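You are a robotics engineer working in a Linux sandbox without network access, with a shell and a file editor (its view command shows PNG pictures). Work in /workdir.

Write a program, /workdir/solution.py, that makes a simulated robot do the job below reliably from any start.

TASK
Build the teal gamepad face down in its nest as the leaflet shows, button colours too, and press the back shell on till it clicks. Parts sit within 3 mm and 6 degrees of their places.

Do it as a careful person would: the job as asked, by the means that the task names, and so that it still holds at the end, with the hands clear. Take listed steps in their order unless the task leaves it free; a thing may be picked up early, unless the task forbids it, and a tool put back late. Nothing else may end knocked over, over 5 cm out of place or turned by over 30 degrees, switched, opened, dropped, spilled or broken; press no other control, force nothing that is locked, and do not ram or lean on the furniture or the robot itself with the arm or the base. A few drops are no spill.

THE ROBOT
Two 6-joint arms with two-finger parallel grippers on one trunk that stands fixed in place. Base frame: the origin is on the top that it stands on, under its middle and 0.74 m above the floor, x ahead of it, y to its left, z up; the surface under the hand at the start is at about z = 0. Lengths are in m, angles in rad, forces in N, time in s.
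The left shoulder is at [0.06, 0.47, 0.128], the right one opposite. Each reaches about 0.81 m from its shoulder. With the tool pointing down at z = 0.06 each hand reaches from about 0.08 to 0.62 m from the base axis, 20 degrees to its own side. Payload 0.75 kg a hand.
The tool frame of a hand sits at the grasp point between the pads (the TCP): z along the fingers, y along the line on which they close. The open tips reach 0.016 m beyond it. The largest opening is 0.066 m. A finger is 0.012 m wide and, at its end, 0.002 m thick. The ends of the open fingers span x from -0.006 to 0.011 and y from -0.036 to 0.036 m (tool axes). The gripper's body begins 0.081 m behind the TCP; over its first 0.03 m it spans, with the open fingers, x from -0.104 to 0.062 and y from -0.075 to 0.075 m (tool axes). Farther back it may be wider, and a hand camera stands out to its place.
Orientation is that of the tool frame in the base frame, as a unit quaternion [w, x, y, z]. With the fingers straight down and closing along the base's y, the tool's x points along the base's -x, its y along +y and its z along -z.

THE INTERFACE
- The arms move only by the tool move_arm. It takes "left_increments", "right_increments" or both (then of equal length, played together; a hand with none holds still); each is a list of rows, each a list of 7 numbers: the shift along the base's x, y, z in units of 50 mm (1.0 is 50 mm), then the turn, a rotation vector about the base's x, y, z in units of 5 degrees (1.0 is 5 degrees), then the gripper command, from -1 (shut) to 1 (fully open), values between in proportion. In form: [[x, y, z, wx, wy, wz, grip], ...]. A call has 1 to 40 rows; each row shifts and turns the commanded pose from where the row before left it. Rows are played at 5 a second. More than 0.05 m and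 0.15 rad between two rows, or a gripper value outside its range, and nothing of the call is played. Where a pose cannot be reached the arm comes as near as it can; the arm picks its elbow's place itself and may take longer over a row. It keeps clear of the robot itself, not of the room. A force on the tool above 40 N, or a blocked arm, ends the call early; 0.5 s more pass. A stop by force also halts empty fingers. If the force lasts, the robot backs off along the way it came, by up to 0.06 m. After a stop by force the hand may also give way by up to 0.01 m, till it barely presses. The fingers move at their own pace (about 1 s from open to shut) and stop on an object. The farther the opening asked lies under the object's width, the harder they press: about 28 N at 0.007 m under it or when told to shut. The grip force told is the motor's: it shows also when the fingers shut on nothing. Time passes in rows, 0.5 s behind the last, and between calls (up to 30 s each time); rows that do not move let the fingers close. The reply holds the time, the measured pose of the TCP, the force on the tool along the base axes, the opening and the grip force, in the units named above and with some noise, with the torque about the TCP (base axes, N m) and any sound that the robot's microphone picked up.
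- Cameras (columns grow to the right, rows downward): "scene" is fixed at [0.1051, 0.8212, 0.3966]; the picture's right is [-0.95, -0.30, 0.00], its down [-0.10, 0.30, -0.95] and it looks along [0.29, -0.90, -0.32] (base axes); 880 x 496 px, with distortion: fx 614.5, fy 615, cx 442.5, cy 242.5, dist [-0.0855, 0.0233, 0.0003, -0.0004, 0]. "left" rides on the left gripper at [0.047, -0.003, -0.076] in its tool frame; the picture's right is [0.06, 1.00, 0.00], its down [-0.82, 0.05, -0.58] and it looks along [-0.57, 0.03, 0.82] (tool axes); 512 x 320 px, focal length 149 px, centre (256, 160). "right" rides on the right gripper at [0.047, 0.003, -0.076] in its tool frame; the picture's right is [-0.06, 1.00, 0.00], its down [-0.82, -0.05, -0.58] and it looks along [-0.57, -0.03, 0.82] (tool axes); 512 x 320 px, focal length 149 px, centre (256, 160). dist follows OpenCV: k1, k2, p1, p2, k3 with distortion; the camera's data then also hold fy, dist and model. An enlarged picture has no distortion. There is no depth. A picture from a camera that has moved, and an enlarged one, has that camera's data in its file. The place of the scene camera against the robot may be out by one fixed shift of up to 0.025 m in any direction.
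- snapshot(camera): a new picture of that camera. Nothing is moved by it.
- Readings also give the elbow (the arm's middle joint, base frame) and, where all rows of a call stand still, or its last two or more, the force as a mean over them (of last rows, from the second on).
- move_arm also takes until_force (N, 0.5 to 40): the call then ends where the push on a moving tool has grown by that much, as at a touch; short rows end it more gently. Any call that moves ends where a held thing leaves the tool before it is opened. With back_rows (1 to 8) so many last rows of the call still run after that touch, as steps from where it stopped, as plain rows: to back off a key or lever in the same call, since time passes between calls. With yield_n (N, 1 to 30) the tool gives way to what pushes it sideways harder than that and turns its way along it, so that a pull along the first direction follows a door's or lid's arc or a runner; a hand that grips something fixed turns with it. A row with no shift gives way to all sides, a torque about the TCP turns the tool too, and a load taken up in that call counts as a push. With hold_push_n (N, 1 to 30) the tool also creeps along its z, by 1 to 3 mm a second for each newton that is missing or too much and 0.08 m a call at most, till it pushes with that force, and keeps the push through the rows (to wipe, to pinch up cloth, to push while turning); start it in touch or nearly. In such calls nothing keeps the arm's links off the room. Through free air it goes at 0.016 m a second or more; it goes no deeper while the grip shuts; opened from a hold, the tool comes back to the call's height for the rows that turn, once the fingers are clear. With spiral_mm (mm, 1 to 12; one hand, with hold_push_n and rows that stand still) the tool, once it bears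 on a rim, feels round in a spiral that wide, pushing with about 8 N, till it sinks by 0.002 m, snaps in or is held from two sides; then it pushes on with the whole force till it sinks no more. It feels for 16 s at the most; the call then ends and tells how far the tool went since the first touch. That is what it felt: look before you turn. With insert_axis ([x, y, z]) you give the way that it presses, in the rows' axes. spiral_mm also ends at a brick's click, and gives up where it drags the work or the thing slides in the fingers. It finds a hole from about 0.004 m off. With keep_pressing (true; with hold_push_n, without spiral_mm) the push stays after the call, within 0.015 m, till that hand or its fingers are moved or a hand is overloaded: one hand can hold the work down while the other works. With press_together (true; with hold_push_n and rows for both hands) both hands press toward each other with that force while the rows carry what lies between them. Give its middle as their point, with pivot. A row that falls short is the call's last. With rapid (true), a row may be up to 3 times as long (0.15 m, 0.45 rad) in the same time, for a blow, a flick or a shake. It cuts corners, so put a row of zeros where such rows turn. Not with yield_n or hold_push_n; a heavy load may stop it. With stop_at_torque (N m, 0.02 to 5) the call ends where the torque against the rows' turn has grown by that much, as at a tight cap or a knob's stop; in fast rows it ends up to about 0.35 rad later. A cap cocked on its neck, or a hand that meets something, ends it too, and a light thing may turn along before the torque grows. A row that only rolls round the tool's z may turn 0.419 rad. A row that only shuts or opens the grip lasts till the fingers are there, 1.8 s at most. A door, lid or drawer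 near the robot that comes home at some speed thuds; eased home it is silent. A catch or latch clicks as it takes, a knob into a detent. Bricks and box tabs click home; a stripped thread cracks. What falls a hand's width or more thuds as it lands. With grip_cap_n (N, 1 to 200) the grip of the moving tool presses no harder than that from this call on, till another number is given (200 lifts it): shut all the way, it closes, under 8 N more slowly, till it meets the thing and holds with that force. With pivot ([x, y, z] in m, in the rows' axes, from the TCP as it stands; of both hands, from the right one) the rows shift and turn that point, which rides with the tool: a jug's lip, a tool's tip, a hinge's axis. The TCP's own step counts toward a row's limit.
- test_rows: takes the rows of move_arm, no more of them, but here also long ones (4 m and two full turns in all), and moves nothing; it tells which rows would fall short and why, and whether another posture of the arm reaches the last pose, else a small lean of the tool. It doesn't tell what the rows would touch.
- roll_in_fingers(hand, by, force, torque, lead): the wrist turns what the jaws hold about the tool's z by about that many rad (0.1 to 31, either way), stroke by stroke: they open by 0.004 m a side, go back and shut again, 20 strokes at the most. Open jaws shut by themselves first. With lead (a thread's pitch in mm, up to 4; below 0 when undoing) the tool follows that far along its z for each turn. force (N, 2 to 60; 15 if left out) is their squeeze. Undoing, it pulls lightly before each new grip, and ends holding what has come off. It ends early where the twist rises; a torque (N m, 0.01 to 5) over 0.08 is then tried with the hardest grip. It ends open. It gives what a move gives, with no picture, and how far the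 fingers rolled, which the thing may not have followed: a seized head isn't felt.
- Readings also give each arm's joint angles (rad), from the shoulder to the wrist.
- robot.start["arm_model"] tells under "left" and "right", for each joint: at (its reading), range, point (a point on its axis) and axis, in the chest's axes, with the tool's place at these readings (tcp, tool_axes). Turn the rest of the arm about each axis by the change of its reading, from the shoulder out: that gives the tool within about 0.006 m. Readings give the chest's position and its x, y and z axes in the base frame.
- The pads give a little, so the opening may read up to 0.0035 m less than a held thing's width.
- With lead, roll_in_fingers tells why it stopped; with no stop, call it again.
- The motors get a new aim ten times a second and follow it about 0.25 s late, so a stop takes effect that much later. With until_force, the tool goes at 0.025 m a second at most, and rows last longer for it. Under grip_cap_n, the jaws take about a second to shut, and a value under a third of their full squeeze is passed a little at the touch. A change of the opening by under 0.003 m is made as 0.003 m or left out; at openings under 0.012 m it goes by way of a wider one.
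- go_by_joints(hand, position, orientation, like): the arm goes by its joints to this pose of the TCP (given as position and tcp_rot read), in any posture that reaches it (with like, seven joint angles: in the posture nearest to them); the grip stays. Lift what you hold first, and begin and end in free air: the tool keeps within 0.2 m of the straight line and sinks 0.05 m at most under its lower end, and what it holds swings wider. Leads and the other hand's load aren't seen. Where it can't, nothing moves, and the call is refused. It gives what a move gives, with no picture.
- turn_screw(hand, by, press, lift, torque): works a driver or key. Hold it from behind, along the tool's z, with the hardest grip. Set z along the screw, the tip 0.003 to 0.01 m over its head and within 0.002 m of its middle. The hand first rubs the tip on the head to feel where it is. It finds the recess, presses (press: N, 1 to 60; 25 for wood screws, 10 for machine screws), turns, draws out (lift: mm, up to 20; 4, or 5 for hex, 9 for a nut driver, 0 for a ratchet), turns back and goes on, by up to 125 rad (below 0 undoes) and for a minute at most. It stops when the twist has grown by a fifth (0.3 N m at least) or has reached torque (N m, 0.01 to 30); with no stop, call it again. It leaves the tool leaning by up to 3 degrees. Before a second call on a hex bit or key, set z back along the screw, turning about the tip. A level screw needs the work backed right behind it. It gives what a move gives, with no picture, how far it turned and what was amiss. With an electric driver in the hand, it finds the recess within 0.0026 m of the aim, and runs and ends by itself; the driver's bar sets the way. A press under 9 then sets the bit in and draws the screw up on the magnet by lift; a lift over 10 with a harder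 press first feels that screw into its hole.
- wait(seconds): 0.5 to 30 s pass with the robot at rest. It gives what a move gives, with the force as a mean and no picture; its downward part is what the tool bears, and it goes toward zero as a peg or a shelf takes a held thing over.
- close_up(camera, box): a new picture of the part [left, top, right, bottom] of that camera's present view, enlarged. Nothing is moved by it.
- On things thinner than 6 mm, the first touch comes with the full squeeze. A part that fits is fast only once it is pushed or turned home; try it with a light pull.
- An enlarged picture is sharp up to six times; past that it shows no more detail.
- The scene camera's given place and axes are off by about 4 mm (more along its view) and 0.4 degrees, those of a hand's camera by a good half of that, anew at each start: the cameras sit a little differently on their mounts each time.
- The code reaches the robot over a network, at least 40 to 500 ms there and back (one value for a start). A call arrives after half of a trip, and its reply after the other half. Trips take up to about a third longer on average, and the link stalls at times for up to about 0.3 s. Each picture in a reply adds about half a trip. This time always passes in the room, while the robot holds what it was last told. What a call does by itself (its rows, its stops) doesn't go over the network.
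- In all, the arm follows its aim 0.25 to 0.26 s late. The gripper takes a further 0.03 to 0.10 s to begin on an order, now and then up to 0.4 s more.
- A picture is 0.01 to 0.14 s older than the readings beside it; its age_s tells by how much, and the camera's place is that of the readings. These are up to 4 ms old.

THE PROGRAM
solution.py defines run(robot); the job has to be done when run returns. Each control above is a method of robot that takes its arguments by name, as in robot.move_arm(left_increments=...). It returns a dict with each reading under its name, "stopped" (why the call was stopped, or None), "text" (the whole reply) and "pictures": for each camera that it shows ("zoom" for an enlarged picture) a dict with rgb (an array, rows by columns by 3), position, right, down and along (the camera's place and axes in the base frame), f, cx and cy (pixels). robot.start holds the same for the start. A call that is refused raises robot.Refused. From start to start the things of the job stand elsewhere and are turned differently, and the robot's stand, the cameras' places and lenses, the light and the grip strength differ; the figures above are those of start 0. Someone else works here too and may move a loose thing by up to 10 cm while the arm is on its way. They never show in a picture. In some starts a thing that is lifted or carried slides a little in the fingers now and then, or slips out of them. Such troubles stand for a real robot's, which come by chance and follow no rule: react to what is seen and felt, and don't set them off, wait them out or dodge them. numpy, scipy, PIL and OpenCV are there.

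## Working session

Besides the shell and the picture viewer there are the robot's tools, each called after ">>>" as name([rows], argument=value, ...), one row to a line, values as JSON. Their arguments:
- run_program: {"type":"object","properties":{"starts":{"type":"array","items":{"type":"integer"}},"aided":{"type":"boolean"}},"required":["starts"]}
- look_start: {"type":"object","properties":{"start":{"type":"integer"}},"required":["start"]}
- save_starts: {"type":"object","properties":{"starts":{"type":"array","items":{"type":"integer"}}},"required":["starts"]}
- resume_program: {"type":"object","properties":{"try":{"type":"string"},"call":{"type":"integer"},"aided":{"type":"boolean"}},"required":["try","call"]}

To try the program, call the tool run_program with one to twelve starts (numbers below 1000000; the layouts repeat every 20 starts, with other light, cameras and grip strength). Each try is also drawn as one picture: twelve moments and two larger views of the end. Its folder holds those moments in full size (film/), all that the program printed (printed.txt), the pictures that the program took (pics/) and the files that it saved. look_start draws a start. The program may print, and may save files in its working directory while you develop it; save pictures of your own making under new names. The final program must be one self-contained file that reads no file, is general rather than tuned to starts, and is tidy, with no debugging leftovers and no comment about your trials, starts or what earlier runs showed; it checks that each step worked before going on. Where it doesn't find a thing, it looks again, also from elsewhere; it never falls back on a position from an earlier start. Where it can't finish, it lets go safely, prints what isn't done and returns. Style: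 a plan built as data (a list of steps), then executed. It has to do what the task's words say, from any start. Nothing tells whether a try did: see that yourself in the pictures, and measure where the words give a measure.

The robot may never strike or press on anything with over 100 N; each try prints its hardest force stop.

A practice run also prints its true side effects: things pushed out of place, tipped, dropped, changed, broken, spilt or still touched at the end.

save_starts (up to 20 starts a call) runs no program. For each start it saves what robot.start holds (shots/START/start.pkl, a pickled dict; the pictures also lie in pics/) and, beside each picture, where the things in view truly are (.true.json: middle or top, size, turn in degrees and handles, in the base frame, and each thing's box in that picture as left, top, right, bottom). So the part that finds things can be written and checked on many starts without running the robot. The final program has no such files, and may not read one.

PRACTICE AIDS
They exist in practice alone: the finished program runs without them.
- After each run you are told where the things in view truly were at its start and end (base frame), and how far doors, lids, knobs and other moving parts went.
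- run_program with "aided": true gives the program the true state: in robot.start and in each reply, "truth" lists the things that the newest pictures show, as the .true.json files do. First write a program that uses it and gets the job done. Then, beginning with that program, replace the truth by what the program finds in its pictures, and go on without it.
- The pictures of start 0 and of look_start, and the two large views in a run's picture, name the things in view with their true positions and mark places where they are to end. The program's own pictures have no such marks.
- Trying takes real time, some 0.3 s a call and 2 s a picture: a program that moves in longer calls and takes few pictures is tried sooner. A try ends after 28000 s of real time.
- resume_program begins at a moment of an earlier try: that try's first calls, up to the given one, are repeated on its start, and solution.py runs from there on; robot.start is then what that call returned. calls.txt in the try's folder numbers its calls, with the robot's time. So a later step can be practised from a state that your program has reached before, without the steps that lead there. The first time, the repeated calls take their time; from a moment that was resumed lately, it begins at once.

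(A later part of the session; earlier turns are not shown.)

```bash
cd /workdir; cat src/p4_arms.py src/p5_planning.py
```

```text
# --------------------------------------------------------------------------------- arms

JOINTS = [0, 1, 3, 4, 5, 6]         # the arm's six among the seven that are read
TIP = pose_of((4, 0, 15))           # the hand's frame in the tool's
DOWN = turned(Y, 180)
WIDEST = 66.0
LEAST_ELBOW = 0.52                  # rad; a straighter arm is hard to steer
MOST_WAIST = 1.29                   # rad; farther round, the arm would meet the robot's body
FRICTION = np.array([2, 17, 5, 1.5, 3, 0]) / 1000       # how far each joint trails its aim, at the least


def hand_pose(place, azimuth, lean):
    """Fingers down, turned about the vertical and leaning about their closing line (degrees)."""
    return pose_of(place) @ turned(Z, azimuth) @ DOWN @ turned(Y, lean)


class Chain:
    """Kinematics of a six-joint arm whose last three axes meet; takes stacks as well."""

    def __init__(self, model, chest):
        self.at, self.limits = (np.array(model[key])[JOINTS] for key in ("at", "range"))
        self.points = np.array(model["point"])[JOINTS] * 1000 + chest
        self.axes = unit(np.array(model["axis"])[JOINTS])
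        self.rest = pose_from_axes(model["tool_axes"], np.array(model["tcp"]) * 1000 + chest) @ TIP
        self.shoulder = self.points[1]

    def turn(self, joint, by):
        return pose_of(turn=np.asarray(by)[..., None] * self.axes[joint])[..., :3, :3]

    def forward(self, angles):
        pose = self.rest
        for k in reversed(range(6)):
            spin = pose_of(self.points[k], (angles[..., k] - self.at[k])[..., None] * self.axes[k])
            pose = spin @ pose_of(-self.points[k]) @ pose
        return pose

    def inverse(self, pose):
        """Joint angles with the elbow up; a pose out of reach gets a straight elbow."""
        axes, motion = self.axes, pose @ inv(self.rest)
        elbow, wrist = self.points[[2, 4]]
        upper, fore = elbow - self.shoulder, wrist - elbow
        target = motion[..., :3, :3] @ wrist + motion[..., :3, 3] - self.shoulder

        def hinge(joint, first, second, cosine):
            now = angle_about(axes[joint], first, second)
            return np.sign(now) * np.arccos(np.clip(cosine, -1, 1)) - now

        waist = angle_about(axes[0], upper + fore, target)
        cosine = ((target ** 2).sum(-1) - upper @ upper - fore @ fore) / (2 * norm(upper) * norm(fore))
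        bend = hinge(2, upper, fore, cosine)
        in_plane = (self.turn(0, -waist) @ target[..., None])[..., 0]
        lift = angle_about(axes[1], upper + self.turn(2, bend) @ fore, in_plane)
        rest = self.turn(2, -bend) @ self.turn(1, -lift) @ self.turn(0, -waist) @ motion[..., :3, :3]
        pitch = hinge(4, axes[3], axes[5], rest @ axes[5] @ axes[3])
        roll = angle_about(axes[3], self.turn(4, pitch) @ axes[5], rest @ axes[5])
        spin = angle_about(axes[5], axes[4], self.turn(4, -pitch) @ self.turn(3, -roll) @ rest @ axes[4])
        angles = np.stack([waist, lift, bend, roll, pitch, spin], -1) + self.at
        return (angles + np.pi) % (2 * np.pi) - np.pi

    def allows(self, angles):
        inside = (angles > self.limits[:, 0] + 0.1) & (angles < self.limits[:, 1] - 0.1)
        return inside.all(-1) & (angles[..., 0] < MOST_WAIST) & (angles[..., 2] > LEAST_ELBOW) & (angles[..., 4] > 0.35)


def camera_pose(picture):
    return pose_from_axes([picture[key] for key in ("right", "down", "along")], np.array(picture["position"]) * 1000)


class Arm:
    """One arm with its gripper and camera. Poses are true poses of the hand's frame."""

    def __init__(self, robot, side):
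        self.robot, self.side = robot, side
        start = robot.start
        self.chain = Chain(start["arm_model"][side], np.array(start["chest position"]) * 1000)
        self.sign = np.sign(self.chain.shoulder[1])
        self.offsets = np.zeros(6)                  # true joint angles less the read ones
        self.way = np.zeros(6)                      # the sense in which each joint moved last
        self.grip = WIDEST
        self.load = None                            # the transfer that is under way
        self.read(start)
        self.aim = self.angles
        self.picture = start["pictures"][side]
        self.told_mounts = [inv(self.chain.forward(self.angles)) @ camera_pose(self.picture)]
        self.mount = self.told_mounts[0]
        self.balance = np.ones(3)

    def read(self, reply):
        self.reply = reply
        tool = self.chain.forward(np.array(reply[f"{self.side}_joint angles"])[JOINTS]) @ inv(TIP)
        tool[:3, 3] = np.array(reply[f"{self.side}_position"]) * 1000
        self.angles = self.solve(tool @ TIP)
        self.opening = reply[f"{self.side}_gripper_width"] * 1000

    def solve(self, poses):
        """Joint angles for the poses, with the rounding in the arm's model taken out."""
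        first = self.chain.inverse(poses)
        return 2 * first - self.chain.inverse(self.chain.forward(first))

    @property
    def pose(self):
        return self.chain.forward(self.angles + self.offsets)

    def reaches(self, poses):
        return self.chain.allows(self.chain.inverse(poses) - self.offsets)

    def within_reach(self, poses):
        """The poses, each shifted as far as the elbow and the waist need."""
        poses = np.array(poses)
        for _ in range(60):
            angles = self.chain.inverse(poses) - self.offsets
            far, behind = angles[..., 2:3] < LEAST_ELBOW - 0.04, angles[..., :1] > MOST_WAIST + 0.02
            if not (far | behind).any():
                break
            poses[..., :3, 3] += 3 * (far * unit((self.chain.shoulder - poses[..., :3, 3]) * (X + Y)) + behind * X)
        return poses

    def play(self, aims, rests=1, **options):
        """Send the motors' aims through these joint angles, and stay at the last for some rows."""
        tools = self.chain.forward(np.array([self.aim, *aims])) @ inv(TIP)
        grip = float(np.clip(2 * self.grip / WIDEST - 1, -1, 1))
        rows = []
        for before, after in zip(tools, tools[1:]):
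            step = gap(after, before)
            count = int(max(norm(step[:3]) / 48, norm(step[3:]) / 0.145)) + 1
            rows += [(np.r_[step[:3] / 50, np.degrees(step[3:]) / 5] / count).tolist() + [grip]] * count
        rows += [[0.0] * 6 + [grip]] * rests
        lead = self.aim - self.angles
        for first in range(0, len(rows), 40):
            self.read(self.robot.move_arm(**{f"{self.side}_increments": rows[first:first + 40]}, **options))
            if self.reply["stopped"]:
                self.aim = self.angles + lead
                return False
        self.aim = aims[-1] if len(aims) else self.aim
        return True

    def follow(self, path, rests=1):
        """Move through the poses, leading each joint by its friction."""
        aims, aim, last = [], self.aim, self.angles
        for angles in self.solve(np.array(path)) - self.offsets:
            step = np.where(abs(angles - last) > 0.0004, angles - last, 0)
            way = np.where(step != 0, np.sign(step), self.way)
            aim, last, self.way = aim + step + FRICTION * (way - self.way), last + step, way
            aims.append(aim)
        if not self.play(aims, rests):
            raise Trouble(f"the {self.side} arm was stopped: {self.reply['stopped']}")

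    def line(self, start, goal, pace):
        """Poses on a straight way, about `pace` apart; the wrist turns within its limits."""
        ends = self.chain.inverse(np.array([start, goal]))
        turn = max(abs(ends[1] - ends[0])[3:].max(), norm(gap(goal, start)[3:]))
        count = int(max(norm(goal[:3, 3] - start[:3, 3]), 280 * turn) / pace) + 1
        share = np.linspace(0, 1, count + 1)[1:, None]
        poses = self.chain.forward(ends[0] + share * (ends[1] - ends[0]))
        poses[:, :3, 3] = start[:3, 3] + share * (goal[:3, 3] - start[:3, 3])
        return self.within_reach(poses)

    def slide_to(self, goal, pace=8):
        self.follow(self.line(self.pose, goal, pace))

    def come_down(self, goal):
        """Sink onto a pose in ever shorter steps, each of which makes up for the last one's error.

        The joints keep their sense of motion in this, so their friction does little harm.
        If something is in the way, the hand goes back to where it began.
        """
        start, lag = self.aim, 0
        for _ in range(12):
            error = gap(self.pose, goal)
            height, aside = error[2], max(norm(error[:2]), np.degrees(norm(error[3:])) / 2)
            if height < 0.7:
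                return
            wanted = 0 if height < 2.6 else min(height - 1.5, (0.75 if aside > 2.5 else 0.45) * height)
            kept = 0.35 * error * [1, 1, 0, 1, 1, 1] * (aside < 1)
            self.slide_to(raised(moved(goal, kept), wanted), 5)
            left = gap(self.pose, goal)[2]
            lag = lag + left - wanted if height - left < 0.5 * (height - wanted) else 0
            if lag > 14:
                break
        self.return_to(start)
        raise Trouble(f"something is in the way of the {self.side} hand")

    def return_to(self, aim):
        """Take back all that was commanded since the motors had this aim."""
        self.way = np.sign(aim - self.aim)
        if not self.play(np.linspace(self.aim, aim, 5)[1:]):
            raise Trouble(f"the {self.side} arm was stopped: {self.reply['stopped']}")

    def rise(self, height):
        goal = raised(self.pose, height)
        for _ in range(4):
            self.slide_to(raised(self.pose, gap(goal, self.pose)[2]), 6)
            if gap(goal, self.pose)[2] < 0.35 * height:
                break

        """Open or shut the fingers and wait until they stand still."""
        self.grip = opening
        for _ in range(4):
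            before = self.opening
            self.play([], rests=2)
            if abs(self.opening - before) < 0.5 or abs(self.opening - opening) < 0.7:
                break

    def holds(self, width):
        return -4.5 < self.opening - width < 2.5

    def preview(self, hand, picture=None):
        """The view from a pose of the hand; without a picture it tells only what would show where."""
        fingers = [(fingers_model(round(self.opening)).solids, hand)]
        return View(picture or self.picture, hand @ self.mount, self.balance, fingers)

    def look(self, points):
        """A new view, enlarged around the points."""
        whole = self.preview(self.pose)
        pixels = np.clip(whole.project(points), 0, whole.size)
        low, high = pixels.min(0), pixels.max(0)
        half = np.clip(((high - low) / whole.size).max(), 1 / 6, 1) * whole.size / 2
        middle = np.clip((low + high) / 2, half, whole.size - half)
        box = np.r_[middle - half, middle + half].tolist()
        picture = self.robot.close_up(camera=self.side, box=box)["pictures"]["zoom"]
        self.told_mounts.append(inv(self.chain.forward(self.angles)) @ camera_pose(picture))
        told = np.median(self.told_mounts, 0)
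        self.angles = self.solve(camera_pose(picture) @ inv(pose_from_axes(told[:3, :3].T, told[:3, 3])))
        return self.preview(self.pose, picture)


# ----------------------------------------------------------------------------- planning

@lru_cache(None)
def hand_points(opening):
    """Points on the fingers, and on the underside of the rest of the hand."""
    backs = (0, 1, 2, 3.5, 5, 7, 9, 12, 15, 19, 24, 30, 37, 45)
    rings = np.concatenate([finger_points(opening, side, backs) for side in (1, -1)])
    fingers = [rings + share * (np.roll(rings, 1, 1) - rings) for share in np.arange(6) / 6]
    span = opening / 2 + 62
    body = [grid(np.linspace(-29, 15, 4), np.linspace(-span, span, 15), -48),
            grid(np.linspace(-45, 60, 9), np.linspace(-85, 85, 14), -94),
            grid(np.linspace(-122, -45, 7), np.linspace(-45, 45, 8), -112),
            grid(np.linspace(38, 60, 3), np.linspace(-20, 20, 4), -86),
            np.c_[circle(55, corners=12), np.full(12, -200)]]
    return np.reshape(fingers, (-1, 3)), np.vstack(body)


class Terrain:
    """The height of everything on the bench, on a 1 mm grid, also widened by each margin."""
    CORNER, SHAPE, WIDEST_MARGIN = np.array([-80, -620]), (880, 1240), 12

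    def __init__(self, things, layer=0):
        heights = np.full(self.SHAPE, layer, np.float32)
        for solids, pose in things:
            back = inv(pose)
            for solid in solids:
                cells = self.cells(apply(pose, solid.points))
                rows, columns = np.mgrid[tuple(map(slice, cells.min(0), cells.max(0) + 1))]
                above = np.stack([rows + self.CORNER[0], columns + self.CORNER[1], 0 * rows + 1000], -1)
                enter, leave = solid.span(apply(back, above), -back[:3, 2])
                heights[rows, columns] = np.maximum(heights[rows, columns], np.where(enter < leave, 1000 - enter, 0))
        self.maps = [heights]
        for margin in range(self.WIDEST_MARGIN):
            shape = cv2.MORPH_CROSS if margin % 2 else cv2.MORPH_RECT
            self.maps.append(cv2.dilate(self.maps[-1], cv2.getStructuringElement(shape, (3, 3))))

    def cells(self, points):
        return np.clip(np.round(points[..., :2] - self.CORNER), 0, np.array(self.SHAPE) - 1).astype(int)

    def height(self, points, margin=0):
        cells = self.cells(points)
        return self.maps[margin][cells[..., 0], cells[..., 1]]

    def room(self, poses, points, headroom):
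        """For each pose, the margin by which its points clear everything; -1 if they don't."""
        placed = points @ poses[..., :3, :3].swapaxes(-1, -2) + poses[..., None, :3, 3]
        cells = self.cells(placed)
        flat = cells[..., 0] * self.SHAPE[1] + cells[..., 1]
        return sum((placed[..., 2] > heights.take(flat) + min(margin, headroom) * 0.5).all(-1)
                   for margin, heights in enumerate(self.maps)) - 1

    def clearance(self, hands, opening):
        fingers, body = hand_points(round(opening))
        return np.minimum(self.room(hands, fingers, 1), 2 * self.room(hands, body, 12) - 12)


def free_room(arm, hands, terrain):
    """For each pose, the margin by which the hand and its load stay clear."""
    opening = max(arm.grip, arm.opening)
    points = [hand_points(round(opening))[0], hand_points(round(arm.opening))[0]]
    if arm.load:
        points.append(apply(arm.load.held, arm.load.part.model.surface))
    return np.minimum(terrain.clearance(hands, opening), terrain.room(hands, np.vstack(points), 12))


def choose_route(arm, goal, terrain):
    """Poses between which straight ways take the hand up, across and down to the goal."""
    start, best = arm.pose, None
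    for height in (0, 55, 65, 80, 100, 130, 165, 200):
        tops = [arm.within_reach(raised(end, max(0, height - end[2, 3]))) for end in (start, goal)]
        room = free_room(arm, arm.line(*tops, 6), terrain).min()
        if best is None or room > best[0]:
            best = room, tops
        if room >= 10:
            break
    if best[0] < 2:
        raise Trouble(f"no free way for the {arm.side} hand")
    stops = [start]
    for stop in (*best[1], goal):
        if norm(gap(stop, stops[-1]) * [1, 1, 1, 99, 99, 99]) > 1:
            stops.append(stop)
    return stops


def choose_viewpoint(arm, point, distance, slant, bearing, terrain):
    """A pose from which the camera sees the point from this far, and its cost.

    The line of sight should be `slant` degrees off the vertical and, if given, run along `bearing`.
    """
    azimuth, lean, aside = (a.ravel() for a in np.meshgrid(np.arange(-180, 180, 15), np.arange(-50, 31, 5), (6, 13, 20)))
    hands = hand_pose((0, 0, 0), azimuth, lean)
    sights = -(hands @ turned(Y, -aside))[:, :3, 2]
    hands[:, :3, 3] = point + distance * sights - hands[:, :3, :3] @ arm.mount[:3, 3]
    angles = arm.chain.inverse(hands) - arm.offsets
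    if bearing is None:
        astray = abs(aside - lean - slant)
    else:
        astray = np.degrees(np.arccos(np.clip(sights @ (turned(Z, bearing) @ turned(Y, -slant))[:3, 2], -1, 1)))
    cost = astray / 12 + abs(aside - 13) / 20 + abs(lean) / 60
    cost += (abs(angles - arm.angles) * [1, 1, 0.5, 0.4, 0.4, 0.4]).sum(1)
    line = point + sights[:, None] * np.arange(16, 90, 4)[:, None]
    cost += 3 * (line[..., 2] < terrain.height(line, 4)).any(1)
    usable = np.flatnonzero(arm.chain.allows(angles) & (hands[:, 2, 3] > 52))
    usable = usable[terrain.clearance(hands[usable], WIDEST) >= 10]
    if not len(usable):
        return None, np.inf
    best = usable[cost[usable].argmin()]
    return hands[best], cost[best]


def fit_arms(arms, sightings, shell):
    """Find each arm's joint offsets from views of the front shell; gives the shell's pose.

    A sighting is an arm, its read joint angles and the shell's pose as its camera saw it.
    """
    floor = pose_of(FLOOR * Z)
    spreads = np.r_[0.25, 0.25, 0.5, np.radians([0.25, 0.25, 0.1])]
    expected = np.r_[300, 300, 0.2, np.tile([0.02] * 6 + [0.004] * 3, len(arms))]

    def unpack(values):
        own = values[3:].reshape(-1, 9)
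        return (moved(shell, np.r_[values[:2], 0, 0, 0, values[2]]),
                {arm: (mine[:6], pose_of(turn=mine[6:]) @ arm.mount) for arm, mine in zip(arms, own)})

    def misses(values):
        place, settings = unpack(values)
        seen = [arm.chain.forward(angles + settings[arm][0]) @ settings[arm][1] @ pose for arm, angles, pose in sightings]
        return np.concatenate([gap(pose @ floor, place @ floor) / spreads for pose in seen] + [values / expected])

    place, settings = unpack(least_squares(misses, 0 * expected, x_scale=expected, loss="soft_l1", f_scale=3).x)
    for arm in arms:
        arm.offsets, arm.mount = settings[arm]
    return place


@dataclass
class Grip:
    """A way to take a part: across `width`, with the fingertips at `place` in the part's frame."""
    width: float
    place: tuple
    azimuths: tuple = None      # None for a round part
    leans: tuple = (0, 60)      # against the part's own axis
    level: bool = False         # the fingertips' lower corner, not their middle, is at `place`


@dataclass(eq=False)
class Part:
    name: str
    model: Model
    grips: list
    rests: list                 # (handicap, turns) in which it may be found lying
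    ways: int                   # in how many ways round it fits its seat
    entry: float                # how far above its seat it first meets the shell
    release: float = 0.0        # how far above its seat it is let go
    seat: np.ndarray = None     # in the front shell's frame
    stand: np.ndarray = None    # where it can be set down, if it doesn't stand on a flat top
    lifted: Model = None        # its looks in the hand, if they differ
    pose: np.ndarray = None     # None while it isn't known, or in a hand
    score: float = 0.0          # how well it was seen there
    last_place: np.ndarray = None
    seated: bool = False

    def lose(self, place):
        self.pose, self.score, self.last_place = None, 0.0, place

    def seats(self, shell):
        return shell @ self.seat @ turned(Z, np.arange(self.ways) * 360 / self.ways)


def lying(tilt, headings=(0,), spins=(0,)):
    return np.array([turned(Z, heading) @ turned(Y, tilt) @ turned(Z, spin) for heading in headings for spin in spins])


def gamepad_parts():
    """The loose parts by name; the buttons get their seats from the leaflet."""
    def every(step, end=360):
        return range(0, end, step)

    parts = [Part(f"{colour} button", button_model(colour), [Grip(14, (0, 0, 8.8)), Grip(10.6, (0, 0, 6), leans=(120, 180))],
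                  [(0, lying(0)), (0.03, lying(79, every(15))), (0.05, lying(180))], 24, 9, 2.5)
             for colour in BUTTON_COLOURS]
    parts.append(Part("cross", cross_model(False), [Grip(30, (0, 0, 8.5))],
                      [(0, lying(0))], 4, 9, 1, pose_of((*CROSS_HOLE, 16)), lifted=cross_model(True)))
    pad, motor = pad_model(), motor_model()
    motor_rests = [(0, lying(0, every(15)))] + [(0.03, lying(90, [heading], every(45))) for heading in every(30)]
    for side, centre, cup in zip(("left", "right"), (CLUSTER, CROSS_HOLE), CUPS):
        parts.append(Part(f"{side} pad", pad, [Grip(35, (0, 0, 0.3), leans=(0, 35), level=True)],
                          [(0, lying(0))], 24, 4.5, 0.5, pose_of((*centre, 29))))
        parts.append(Part(f"{side} motor", motor, [Grip(22, (0, 0, 9))], motor_rests, 1, 6, 0, pose_of((*cup, FLOOR))))
    parts.append(Part("main board", main_board_model(),
                      [Grip(34.6, (-4, 0, 2.3), (90, 270), level=True), Grip(54.6, (-4, 0, 2.3), (0, 180), level=True)],
                      [(0, lying(0, every(6))), (0.02, lying(50, every(8)))], 1, 7.5, 0,
                      pose_of((-6, 0, PCB_SEAT)), pose_of((80, -185, STAND_TOP))))
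    parts.append(Part("battery", battery_model(),
                      [Grip(30, (0, 0, 4.6), (90, 270), (0, 45), True), Grip(50, (0, 0, 4.6), (0, 180), (0, 45), True)],
                      [(0, lying(0, every(6, 180)))], 2, 4, 0, pose_of((-10, 0, PCB_SEAT + PCB_THICK))))
    parts.append(Part("back shell", back_shell_model(), [Grip(58.3, (-5, 0, 1.5), (90, 270), (0, 40), True)],
                      [(0, lying(0, every(6)))], 1, 9, 0, pose_of(RIM * Z)))
    return {part.name: part for part in parts}


def level(pose):
    """The pose on the bench's top that has the same place and heading."""
    return pose_of(pose[:3, 3] * (X + Y)) @ turned(Z, heading_of(pose[:3, 0]))


def resting(model, poses, places):
    """The poses, shifted so that the model's middle is over each place and its lowest point level with it."""
    poses = np.array(np.broadcast_arrays(poses, pose_of(places))[0])
    turns = poses[..., :3, :3]
    poses[..., :3, 3] = places - (turns @ model.middle) * (X + Y)
    poses[..., 2, 3] -= (turns[..., 2, :] @ model.points.T).min(-1)
    return poses


@dataclass
class Transfer:
    """One carry of a part, to its seat or to a stopover on the bench."""
    part: Part
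    arm: Arm
    held: np.ndarray            # the part in the hand's frame
    width: float
    opening: float
    target: np.ndarray
    cost: float
    final: bool = False


def strain(arm, hands):
    """How awkward poses of the hand are for the arm; infinite where it cannot work."""
    angles = arm.chain.inverse(hands) - arm.offsets
    lean = 180 - tilt_of(hands)
    cost = (lean / 22) ** 2 + 4 * np.maximum(0, 0.85 - angles[..., 2]) + 0.25 * abs(angles[..., 5])
    return np.where(arm.chain.allows(angles) & arm.reaches(raised(hands, 30)) & (lean < 52), cost, np.inf)


def tightness(clearance):
    return np.where(clearance < 0, np.inf, 5 / (1 + np.maximum(clearance, 0)) ** 1.3)


def grasps_of(grip, heading, step=1):
    """The hand's poses in the part's frame; a round part's go round from the heading."""
    azimuths = grip.azimuths or heading + np.arange(0, 360, 15 * step)
    leans = [lean for lean in range(-180, 180, 5 * step) if grip.leans[0] <= abs(lean) <= grip.leans[1]]
    azimuth, lean = (a.ravel() for a in np.meshgrid(azimuths, leans))
    return hand_pose(grip.place + grip.level * 4.6 * abs(np.sin(np.radians(lean)))[:, None] * Z, azimuth, lean)


def pick_choices(part, arm, terrain):
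    """The grasps by which this arm can take the part where it lies: (cost, grasp, width, opening)."""
    choices = []
    for grip in part.grips:
        grasps = grasps_of(grip, heading_of(part.pose[2, :3]))
        costs = strain(arm, part.pose @ grasps) + 20 * (part.pose @ grasps)[:, 2, 1] ** 2
        grasps, costs = grasps[costs < np.inf], costs[costs < np.inf]
        if len(grasps):
            openings = np.minimum(grip.width + np.array([12, 8, 5]), WIDEST)
            extra = np.array([tightness(terrain.clearance(part.pose @ grasps, opening)) + 0.5 * k
                              for k, opening in enumerate(openings)])
            choices += [(cost, grasp, grip.width, openings[k])
                        for cost, grasp, k in zip(costs + extra.min(0), grasps, extra.argmin(0)) if cost < np.inf]
    return sorted(choices, key=lambda choice: choice[0])


def best_transfer(part, choices, targets_for, terrain):
    """The cheapest of each arm's grasps with any target; `targets_for` gives a grasp's targets and their costs."""
    best = Transfer(part, *[None] * 5, np.inf)
    for arm, own in choices.items():
        for cost, grasp, width, opening in own:
            targets, costs = targets_for(grasp)
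            if cost + np.min(costs, initial=np.inf) >= best.cost:
                continue
            costs = cost + costs + strain(arm, targets @ grasp)
            order = [k for k in np.argsort(costs)[:30] if costs[k] < best.cost]
            if order:
                costs = costs[order] + tightness(terrain.clearance(targets[order] @ grasp, min(width + 5, WIDEST)))
                if costs.min() < best.cost:
                    best = Transfer(part, arm, inv(grasp), width, opening, targets[order[costs.argmin()]], costs.min())
    return best


def onward_costs(part, arms, starts, seats):
    """What it would cost to take the part from each start to its seat."""
    grasps = np.concatenate([grasps_of(grip, 0, 2) for grip in part.grips])
    costs = np.full(len(starts), 25.0)
    for arm in arms:
        at_seat = strain(arm, seats[::max(1, len(seats) // 12), None] @ grasps).min(0)
        good = np.argsort(at_seat)[:36]
        costs = np.minimum(costs, (strain(arm, starts[:, None] @ grasps[good]) + at_seat[good]).min(1))
    return costs


def stopovers(part, arms, bench, terrain):
    """For best_transfer: the ways to set a part down where either arm can take it anew."""
    if part.stand is not None:
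        upright = (bench.shell @ part.stand @ turned(Z, [0, 180]))
    else:
        places = bench.free_places(part.model.radius, terrain)
        far = np.max([np.linalg.norm(places - arm.chain.shoulder, axis=1) for arm in arms], axis=0)
        places = places[np.argsort(far + 3 * np.maximum(0, 200 - places[:, 0]))[:14]]
        upright = resting(part.model, level(bench.shell) @ turned(Z, np.arange(0, 360, 15)), places[:, None]).reshape(-1, 4, 4)
    costs = onward_costs(part, arms, upright, part.seats(bench.shell))

    def targets_for(grasp):
        if grasp[2, 2] < 0.2:
            return upright, costs
        on_side = upright[::2, None] @ turned(grasp[:3, 1], [90, -90])
        on_side = resting(part.model, on_side, upright[::2, None, :3, 3]).reshape(-1, 4, 4)
        return on_side, np.full(len(on_side), 15.0)

    return targets_for


def plan_transfer(part, arms, bench, reluctance):
    """The part's next carry: straight to its seat, unless a stopover is cheaper by more than `reluctance`."""
    terrain = bench.terrain(without=part)
    choices = {arm: pick_choices(part, arm, terrain) for arm in arms}
    seats = raised(part.seats(bench.shell), part.release)
    best = best_transfer(part, choices, lambda grasp: (seats, np.zeros(1)), terrain)
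    best.final = True
    if best.cost > reluctance + 2:
        relay = best_transfer(part, {arm: own[:60] for arm, own in choices.items()}, stopovers(part, arms, bench, terrain), terrain)
        best = relay if relay.cost + reluctance < best.cost else best
    if best.arm is None:
        raise Trouble(f"neither hand can take the {part.name} where it lies")
    return best
```

```bash
cd /workdir; cat src/p6_bench.py src/p7_job.py
```

```text
# -------------------------------------------------------------------------------- bench

SURE, DOUBTFUL = 0.7, 0.5       # scores of a fit


class Bench:
    """What is known of the things on the bench, and how to find them in a view."""

    def __init__(self):
        self.shell_model, self.leaflet_model = front_shell_model(), leaflet_model()
        self.shell_fittings, self.board_fittings, self.stand = shell_fittings(), board_fittings(), leaflet_stand()
        self.pole = [prism(circle(60, corners=12), 0, 600)]
        self.shell = None           # the pose of the front shell and its work board
        self.leaflet = None
        self.parts = gamepad_parts()

    def things(self, without=None):
        """(solids, pose) of everything whose place is known."""
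        things = [(self.pole, np.eye(4)), (self.shell_model.solids + self.shell_fittings + self.board_fittings, self.shell)]
        if self.leaflet is not None:
            things.append((self.stand, self.leaflet))
        return things + [(part.model.solids, self.shell @ part.seat if part.seated else part.pose)
                         for part in self.parts.values() if part is not without and part.pose is not None]

    def nest(self):
        """The fixed things that stand high enough to hide a part."""
        tall = [solid for solid in self.board_fittings if solid.points[:, 2].max() > FLOOR]
        return [(self.shell_model.solids + self.shell_fittings + tall, self.shell)]

    def terrain(self, without=None, layer=0):
        """The heights of the things; a layer stands for what may lie about unseen."""
        if self.shell is None:
            return Terrain([(self.pole + [prism(rectangle(400, 600, (400, 0)), 0, 90)], np.eye(4))])
        things = self.things(without)
        if self.leaflet is None:
            things.append(([Solid(np.vstack([grid((135, 400), (-350, 350)), grid((235, 400), (-350, 350), 270)]))], self.shell))
        return Terrain(things, layer)

    def ground(self, point):
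        """The height of the flat top under a point."""
        tops = [solid for solid in self.board_fittings + self.shell_model.solids if solid.points[:, 2].max() <= FLOOR]
        spans = [solid.span(apply(inv(self.shell), point * (X + Y)), Z) for solid in tops]
        return max([0] + [leave for enter, leave in spans if enter < leave])

    def free_places(self, radius, terrain):
        """Points on flat tops that have room around them for a thing of this size."""
        places = grid(range(150, 460, 15), range(-300, 301, 15))
        disc = np.vstack([circle(r, corners=24) for r in np.linspace(0, radius + 2, 5)])
        around = places[:, None, :2] + disc
        places[:, 2] = terrain.height(around).min(1)
        return places[(terrain.height(around, 12).max(1) < places[:, 2] + 0.5) & (places[:, 2] < BOARD_TOP + 1)]

    def spot_shell(self, view):
        """The best fit of the front shell anywhere in a view."""
        def guesses_at(pixel):
            return [(0, resting(self.shell_model, lying(0, range(0, 360, 6)), view.point_at(pixel, FLOOR) - 3 * Z))]

        return (detect(self.shell_model, view, guesses_at, (20, 20, 20), 5) or [Fit(np.eye(4))])[0]

    def shell_view(self, view, load=()):
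        """The view with all that may hide the front shell's edges."""
        seated = [(part.model.solids, self.shell @ part.seat) for part in self.parts.values() if part.seated]
        return view.among([(self.shell_fittings, self.shell), *seated, *load])

    def spot_leaflet(self, view):
        """The best fit of the leaflet in a view, standing behind the work board and facing it."""
        upright = self.shell @ LEAFLET_LEAN
        spot = apply(upright, self.leaflet_model.spot)

        def guesses_at(pixel):
            place = view.point_at(pixel, spot[2])
            return [(0, [pose_of(place - spot) @ upright])] if apply(inv(self.shell), place)[0] > 150 else []

        return (detect(self.leaflet_model, view, guesses_at, (15, 15, 3), (0.7, 1, 4)) or [Fit(np.eye(4))])[0]

    def read_colours(self, view):
        """Which colour the leaflet shows at each button hole; None if that can't be made out."""
        shifts = grid(np.arange(-12, 13), np.arange(-12, 13))
        seen = {}
        for colour in BUTTON_COLOURS:
            likeness = view.likeness(self.parts[f"{colour} button"].model)
            likeness = cv2.GaussianBlur(likeness, (0, 0), 1.5 * view.scale_at(apply(self.leaflet, DIAMOND)))
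            for hole, spot in DIAMOND_SPOTS.items():
                pixels = view.project(apply(self.leaflet, DIAMOND + shifts + (*spot, 0)))
                seen[hole, colour] = view.sample(pixels[None], image=likeness)[0]
        ranked = sorted((np.min([seen[pair] for pair in zip(DIAMOND_SPOTS, order)], axis=0).max(), order)
                        for order in permutations(BUTTON_COLOURS))
        (second, _), (best, order) = ranked[-2:]
        return dict(zip(DIAMOND_SPOTS, order)) if best > 0.2 and best > second + 0.5 else None

    def spot(self, part, view):
        """Fits of a part's model in a view, the best first."""
        model = part.model
        others = [other for other in self.parts.values() if other.pose is not None and other is not part]
        taken = [(other.model.solids, self.shell @ other.seat) for other in others if other.seated and other.model is model]
        taken += [(self.stand, self.leaflet)] if self.leaflet is not None else []

        def guesses_at(pixel):
            place = view.point_at(pixel, BOARD_TOP + model.spot[2] - model.points[:, 2].min())
            if place[0] < 50 or abs(apply(inv(self.shell), place)[1]) > 420 or view.blocked(place[None], taken)[0]:
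                return
            for handicap, turns in part.rests:
                poses = resting(model, turns, np.zeros(3))
                spots = poses[:, :3, :3] @ model.spot + poses[:, :3, 3]
                height = spots[:, 2].mean()
                for ground in {self.ground(view.point_at(pixel, height + top)) for top in (BOARD_TOP, 14, FLOOR)}:
                    place = view.point_at(pixel, height + ground)
                    if abs(self.ground(place) - ground) < 7:
                        yield handicap, pose_of((place - spots) * (X + Y) + ground * Z) @ poses

        hiding = [(other.model.solids, other.pose) for other in others if other.seated or other.model.radius > 50]
        view = view.among(self.nest() + hiding)
        return detect(model, view, guesses_at, (8, 8, max(3, model.radius / 8)))

    def note(self, part, fit):
        """Take a fit as the place of the part or its twin, unless something was seen better."""
        middle = apply(fit.pose, part.model.middle)

        def covers(other):
            return norm(apply(other.pose, other.model.middle) - middle) < 0.6 * min(other.model.radius, 30)

        loose = [other for other in self.parts.values() if not other.seated]
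        there = [other for other in loose if other.pose is not None and covers(other)]
        twins = [other for other in loose if other.model is part.model]
        owner = min(twins, key=lambda twin: (twin not in there, twin.score))
        if all(fit.score > other.score for other in there + [owner]):
            for other in there:
                other.lose(middle)
            owner.pose, owner.score = fit.pose, fit.score

    def scan(self, view):
        """Note every loose part that the view shows."""
        for part in {part.model: part for part in self.parts.values() if not part.seated}.values():
            for fit in self.spot(part, view):
                if fit.score > DOUBTFUL:
                    self.note(part, fit)

    def sort_twins(self, part):
        """Of two like parts, let the one that lies farther left be the one for the left seat."""
        for twin in self.parts.values():
            if twin.model is part.model and not twin.seated and twin.pose is not None:
                if part.pose is None or (twin.pose[1, 3] - part.pose[1, 3]) * (part.seat[1, 3] - twin.seat[1, 3]) > 0:
                    (part.pose, part.score), (twin.pose, twin.score) = (twin.pose, twin.score), (part.pose, part.score)


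# ---------------------------------------------------------------------------------- job

# Sights are (distance, slant from the vertical, bearing); a search pass adds where to look, around the nest.
CALIBRATION_SIGHTS = [(210, 30, -50), (190, 35, 20), (190, 25, -120), (170, 40, -70), (230, 30, -20), (230, 30, -90)]
SEARCH_PASSES = [((-150, -10, 125), range(-280, 281, 140), (245, 20, None)),
                 ((-200, -75, 50, 160), range(-350, 351, 140), (230, 15, 120)),
                 ((-150, -10, 125), range(-420, 421, 140), (215, 35, -90))]


class Builder:
    """Does the steps of the plan with both arms."""

    def __init__(self, robot):
        self.robot = robot
        self.arms = [Arm(robot, side) for side in ("left", "right")]
        self.bench = Bench()
        self.parked = set()

    def travel(self, arm, goal, exact=False):
        """Move a hand to a pose by a free way, with the other one parked."""
        for other in self.arms:
            if other is not arm:
                self.park(other)
        self.parked.discard(arm)
        stops = choose_route(arm, goal, self.bench.terrain(layer=45))
        legs = [arm.line(start, end, 30) for start, end in zip(stops, stops[1:])]
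        if legs:
            arm.follow(np.concatenate(legs[:-1] if exact and len(legs) > 1 else legs))
        if exact and len(legs) > 1:
            arm.slide_to(goal, 12)

    def park(self, arm):
        if arm not in self.parked:
            stops = choose_route(arm, hand_pose((260, 370 * arm.sign, 190), -20 * arm.sign, 0), self.bench.terrain(layer=45))
            arm.follow(np.concatenate([arm.line(start, end, 30) for start, end in zip(stops, stops[1:])]))
            self.parked.add(arm)

    def visits(self, point, sights, arms=None):
        """Bring a camera to each sight (distance, slant, bearing) of a point that is in reach; yields its arm."""
        for sight in sights:
            terrain = self.bench.terrain()
            options = [(*choose_viewpoint(arm, point, *sight, terrain), arm) for arm in arms or self.arms]
            hand, _, arm = min(options, key=lambda option: option[1] + 0.5 * (option[2] in self.parked))
            if hand is not None:
                arm.grip = WIDEST
                self.travel(arm, hand)
                yield arm

    # ---- getting to know the robot and the bench

    def calibrate(self):
        """Measure each arm's camera mount and joint offsets on the front shell."""
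        bench, sightings = self.bench, []
        for arm in self.arms:
            for x, y in ((270, 70), (220, 0), (330, 130), (180, 150)):
                self.travel(arm, hand_pose((x, y * arm.sign, 190), -25 * arm.sign, -10))
                fit = bench.spot_shell(arm.look(grid((0, 600), (-600, 600))))
                if fit.quality > 0.55 and self.measure_fingers(arm):
                    break
            else:
                raise Trouble(f"the {arm.side} camera does not find the front shell")
            if bench.shell is None:
                bench.shell = level(fit.pose)
            pose, whites = fit.pose, []
            sights = [(distance, slant, bearing * arm.sign) for distance, slant, bearing in CALIBRATION_SIGHTS]
            for _ in chain([arm], self.visits(apply(bench.shell, (-22, 0, RIM)), sights, [arm])):
                view = arm.look(bench.shell_model.corners(pose, 14))
                fit = refine(bench.shell_model, pose, view, (6, 4, *FINE), belief(pose, 10, 3))
                if fit.quality > 0.6:
                    sightings.append((arm, arm.angles, inv(view.camera) @ fit.pose))
                    floor = view.sample(view.project(apply(fit.pose, grid(range(-2, 10, 2), range(-8, 9, 2), FLOOR)))[None])
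                    whites.append(np.median(floor[0], 0))
                    pose = bench.shell = fit_arms(self.arms, sightings, bench.shell)
                if len(whites) == 5:
                    break
            if len(whites) < 3:
                raise Trouble(f"the {arm.side} arm could not be calibrated")
            arm.balance = 1 / np.median([white / white.mean() for white in whites], 0)

    def measure_fingers(self, arm):
        """Find where the camera sits against the fingertips."""
        fits = []
        for opening in (54, 36):
            arm.set_grip(opening)
            view = arm.look(apply(arm.pose, grid((-16, 12), (-opening / 2 - 14, opening / 2 + 14))))
            view.camera, view.covers, view.rgb = arm.mount, [], 16 * np.sqrt(view.rgb)
            fits.append(refine(fingers_model(arm.opening), np.eye(4), view, (6, 4, 2, 1, 0.5, 0.5), belief(np.eye(4), 3, 0.2)))
        good = [gap(fit.pose, np.eye(4)) for fit in fits if fit.quality > 0.75]
        if good:
            arm.mount = inv(moved(np.eye(4), np.mean(good, 0))) @ arm.mount
        return bool(good)

    def find_leaflet(self):
        bench = self.bench
        for y in (0, -120, 120):
            for arm in self.visits(apply(bench.shell, (190, y, 45)), [(290, 45, 0), (250, 35, 20)]):
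                fit = bench.spot_leaflet(arm.look(apply(bench.shell, grid((150, 240), (y - 260, y + 260), 45))))
                if fit.quality > 0.65 and fit.count > 90:
                    bench.leaflet = fit.pose
                    return
        raise Trouble("the leaflet is not to be found")

    def read_leaflet(self):
        """Give each button the hole that the leaflet shows for its colour; two views must agree."""
        bench, readings = self.bench, []
        sights = [(250, 55, 0), (290, 60, 15), (220, 50, -15), (330, 65, 0), (190, 45, 0), (370, 65, -10)]
        for arm in self.visits(apply(bench.leaflet, DIAMOND), sights):
            colours = bench.read_colours(arm.look(apply(bench.leaflet, DIAMOND + grid((-30, 30), (-30, 30)))))
            if colours and colours in readings:
                for hole, colour in colours.items():
                    bench.parts[f"{colour} button"].seat = pose_of((*BUTTON_HOLES[hole], 16))
                print("The leaflet shows:", colours)
                return
            readings.append(colours)
        raise Trouble("the button colours in the leaflet can't be made out")

    def search(self, wanted, near, passes):
        """Look over the bench, nearest places first, until the wanted parts have been seen well."""
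        bench = self.bench
        for xs, ys, sight in passes:
            spots = list(apply(bench.shell, grid(xs, ys, 10)))
            while spots and any(part.score < SURE for part in wanted):
                near = spots.pop(int(np.argmin(np.linalg.norm((spots - near) * [1, 1.3, 0], axis=1))))
                for arm in self.visits(near, [sight]):
                    bench.scan(arm.look(near + grid((-85, 85), (-85, 85))))

    def survey(self):
        start = [arm for arm in self.arms if arm not in self.parked][0].pose[:3, 3]
        for part in self.bench.parts.values():
            part.lose(self.bench.shell[:3, 3])
        self.search(self.bench.parts.values(), start, SEARCH_PASSES[:1])

    def locate(self, part):
        """See the part from close by; where it isn't there, search for it."""
        bench, model = self.bench, part.model
        for attempt in range(6):
            if part.pose is None:
                self.search([part], part.last_place, SEARCH_PASSES[attempt % 3:][:1])
            if part.pose is None:
                continue
            middle, distance = apply(part.pose, model.middle), 115 + model.radius
            facing = heading_of(-part.pose[:3, 2]) if 25 < tilt_of(part.pose) < 65 else None
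            for arm in self.visits(middle, [(distance, 25, facing), (distance + 30, 5, None), (distance + 20, 35, 90)]):
                fits = bench.spot(part, arm.look(model.corners(part.pose, 25)))
                fits = [fit for fit in fits if fit.score > 0.6 and norm(apply(fit.pose, model.middle) - middle) < 15 + model.radius]
                if fits:
                    part.pose, part.score = fits[0].pose, fits[0].score
                    return
            part.lose(middle)
        raise Trouble(f"the {part.name} is not to be found")

    # ---- handling the parts

    def pick(self, transfer):
        part, arm, model = transfer.part, transfer.arm, transfer.part.model
        grasp = inv(transfer.held)
        hand = part.pose @ grasp
        arm.grip = transfer.opening
        self.travel(arm, raised(hand, apply(part.pose, model.points)[:, 2].max() + 20 - hand[2, 3]), exact=True)
        view = arm.look(model.corners(part.pose, 10)).among(self.bench.things(without=part)[2:] + self.bench.nest())
        fit = track(model, view, belief(part.pose, (5, 5, 2), 3), 7)
        if fit.quality < 0.5:
            raise Trouble(f"the {part.name} is no longer where it was")
        part.pose = fit.pose
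        arm.come_down(part.pose @ grasp)
        arm.set_grip(0)
        if not arm.holds(transfer.width):
            arm.set_grip(transfer.opening)
            arm.rise(30)
            raise Trouble(f"the fingers missed the {part.name}")
        transfer.held = moved(transfer.held, gap(inv(arm.pose) @ part.pose, transfer.held) * [1, 0, 1, 0, 1, 0])
        arm.load = transfer
        part.lose(hand[:3, 3])
        arm.rise(15 + part.entry)

    def measure_load(self, arm):
        """Find how the part sits in the fingers now."""
        load, hand = arm.load, arm.pose
        model = load.part.lifted or load.part.model
        view = arm.look(model.corners(hand @ load.held, 7))
        expected = arm.pose @ load.held
        prior = belief(expected, (2, 0.6, 2), (1, 4, 3), arm.pose[:3, :3])
        fit = track(model, view, prior, 5)
        if load.part.lifted:
            turns = [fit.pose @ turned(Z, turn) for turn in range(-45, 45, 5)]
            fits = [refine(model, pose, view, FINE[2:], belief(pose, 0.5, (1, 1, 4))) for pose in turns]
            fit = max(fits, key=lambda fit: fit.quality)
        if fit.quality < 0.45 or not arm.holds(load.width):
            raise Trouble(f"the {load.part.name} has shifted in the fingers")
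        load.held = inv(arm.pose) @ fit.pose

    def measure_shell(self, arm, hover):
        """The front shell's pose as this arm finds it, from as near to a pose as the load allows."""
        bench, load = self.bench, arm.load
        shifts = grid((0, -40, 40, -80, 80), (0, -40, 40, -80, 80), 12)
        shifts[0] = 0
        hands = pose_of(shifts) @ hover
        usable = arm.reaches(hands) & (free_room(arm, hands, bench.terrain()) >= 8) | ~shifts.any(1)

        def view_with_load(view, hand):
            return bench.shell_view(view, [(load.part.model.solids, hand @ load.held)])

        merits = [min(150, len(visible_edges(bench.shell_model, bench.shell, view_with_load(arm.preview(hand), hand))[0]))
                  - 0.6 * norm(shift) for hand, shift in zip(hands[usable], shifts[usable])]
        for hand in hands[usable][np.argsort(merits)[::-1][:2]]:
            self.travel(arm, hand, exact=True)
            view = view_with_load(arm.look(bench.shell_model.corners(bench.shell, 6)), arm.pose)
            fit = track(bench.shell_model, view, belief(bench.shell, (3, 3, 1.5), (0.4, 0.4, 1.5)), 8)
            if fit.quality > 0.5 and fit.count > 40:
                return fit.pose
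        raise Trouble("the front shell is not where it was")

    def insert(self, transfer):
        """Set the held part into its seat and let go; gives the seat's pose as this arm has it."""
        part, arm, bench = transfer.part, transfer.arm, self.bench
        if part.lifted:
            self.measure_load(arm)
            transfer.target = self.best_seat(transfer)
        seat = inv(bench.shell) @ raised(transfer.target, -part.release)
        hover = part.entry + 18
        shell = self.measure_shell(arm, raised(bench.shell @ seat @ inv(transfer.held), hover))
        for attempt in range(4):
            above = raised(shell @ seat @ inv(transfer.held), hover)
            if norm(gap(above, arm.pose)[:3]) > 8:
                self.travel(arm, above, exact=True)
            self.measure_load(arm)
            goal = shell @ seat @ inv(transfer.held)
            start = arm.aim
            arm.come_down(raised(goal, part.entry + 1))
            if self.sink(arm, raised(goal, part.release)):
                self.let_go(arm)
                return shell @ seat
            arm.return_to(start)
        raise Trouble(f"the {part.name} does not go into its place")

    def best_seat(self, transfer):
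        part, choice = transfer.part, (0, inv(transfer.held), transfer.width, transfer.opening)
        seats = raised(part.seats(self.bench.shell), part.release)
        best = best_transfer(part, {transfer.arm: [choice]}, lambda grasp: (seats, np.zeros(1)), self.bench.terrain())
        if best.arm is None:
            raise Trouble(f"the {part.name} can't be seated as it is held")
        return best.target

    def sink(self, arm, goal):
        """Go straight down to a pose's height, with a light push if need be; tells whether it got there."""
        for extra in (0.5, 3, 6):
            arm.slide_to(raised(arm.pose, gap(goal, arm.pose)[2] - extra), 3)
            if gap(arm.pose, goal)[2] < 1.2:
                return True
        return False

    def let_go(self, arm):
        load, arm.load = arm.load, None
        load.part.pose = arm.pose @ load.held
        arm.set_grip(min(load.width + 5, WIDEST))
        arm.rise(apply(load.part.pose, load.part.model.points)[:, 2].max() + 18 - arm.pose[2, 3])

    def set_down(self, transfer):
        arm = transfer.arm
        self.travel(arm, raised(transfer.target @ inv(transfer.held), 25), exact=True)
        self.measure_load(arm)
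        goal = transfer.target @ inv(transfer.held)
        arm.come_down(raised(goal, 2.5))
        self.sink(arm, raised(goal, -0.5))
        self.let_go(arm)

    def check(self, part, arm, seat):
        """Make sure by sight that the part sits in its seat."""
        arm.set_grip(WIDEST)
        view = arm.look(part.model.corners(seat, 8)).among(self.bench.things(without=part)[2:] + self.bench.nest())
        fit = track(part.model, view, belief(seat, 1.5, 4), 4)
        error = gap(fit.pose @ pose_of(part.model.middle), seat @ pose_of(part.model.middle))
        part.pose = fit.pose
        if fit.quality < 0.45 or norm(error[:3]) > 2.4 or np.degrees(norm(error[3:5])) > 4.5:
            raise Trouble(f"the {part.name} does not sit right")
        part.seated = True

    def clear_hands(self):
        """After trouble: set down what is still held, and give up the place of what is not."""
        for arm in self.arms:
            if arm.load:
                load = arm.load
                if arm.holds(load.width):
                    terrain = self.bench.terrain()
                    choice = (0, inv(load.held), load.width, load.opening)
                    relay = best_transfer(load.part, {arm: [choice]}, stopovers(load.part, self.arms, self.bench, terrain), terrain)
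                    load.target = relay.target
                    self.set_down(load)
                else:
                    load.part.lose(arm.pose[:3, 3])
                    arm.load = None

    def install(self, name):
        part = self.bench.parts[name]
        self.bench.sort_twins(part)
        stopovers_made = 0
        for _ in range(10):
            try:
                self.clear_hands()
                self.locate(part)
                transfer = plan_transfer(part, self.arms, self.bench, 2.5 + 4 * stopovers_made)
                self.pick(transfer)
                if transfer.final:
                    self.check(part, transfer.arm, self.insert(transfer))
                    return
                self.set_down(transfer)
                stopovers_made += 1
            except Trouble as trouble:
                print(f"Trying again: {trouble}.")
        raise Trouble(f"the {name} could not be fitted")


PLAN = [("calibrate",), ("find_leaflet",), ("read_leaflet",), ("survey",)]
PLAN += [("install", name) for name in (
    "red button", "yellow button", "blue button", "green button", "cross", "left pad", "right pad",
    "left motor", "right motor", "main board", "battery", "back shell")]


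def run(robot):
    builder = Builder(robot)
    for action, *arguments in PLAN:
        getattr(builder, action)(*arguments)
```

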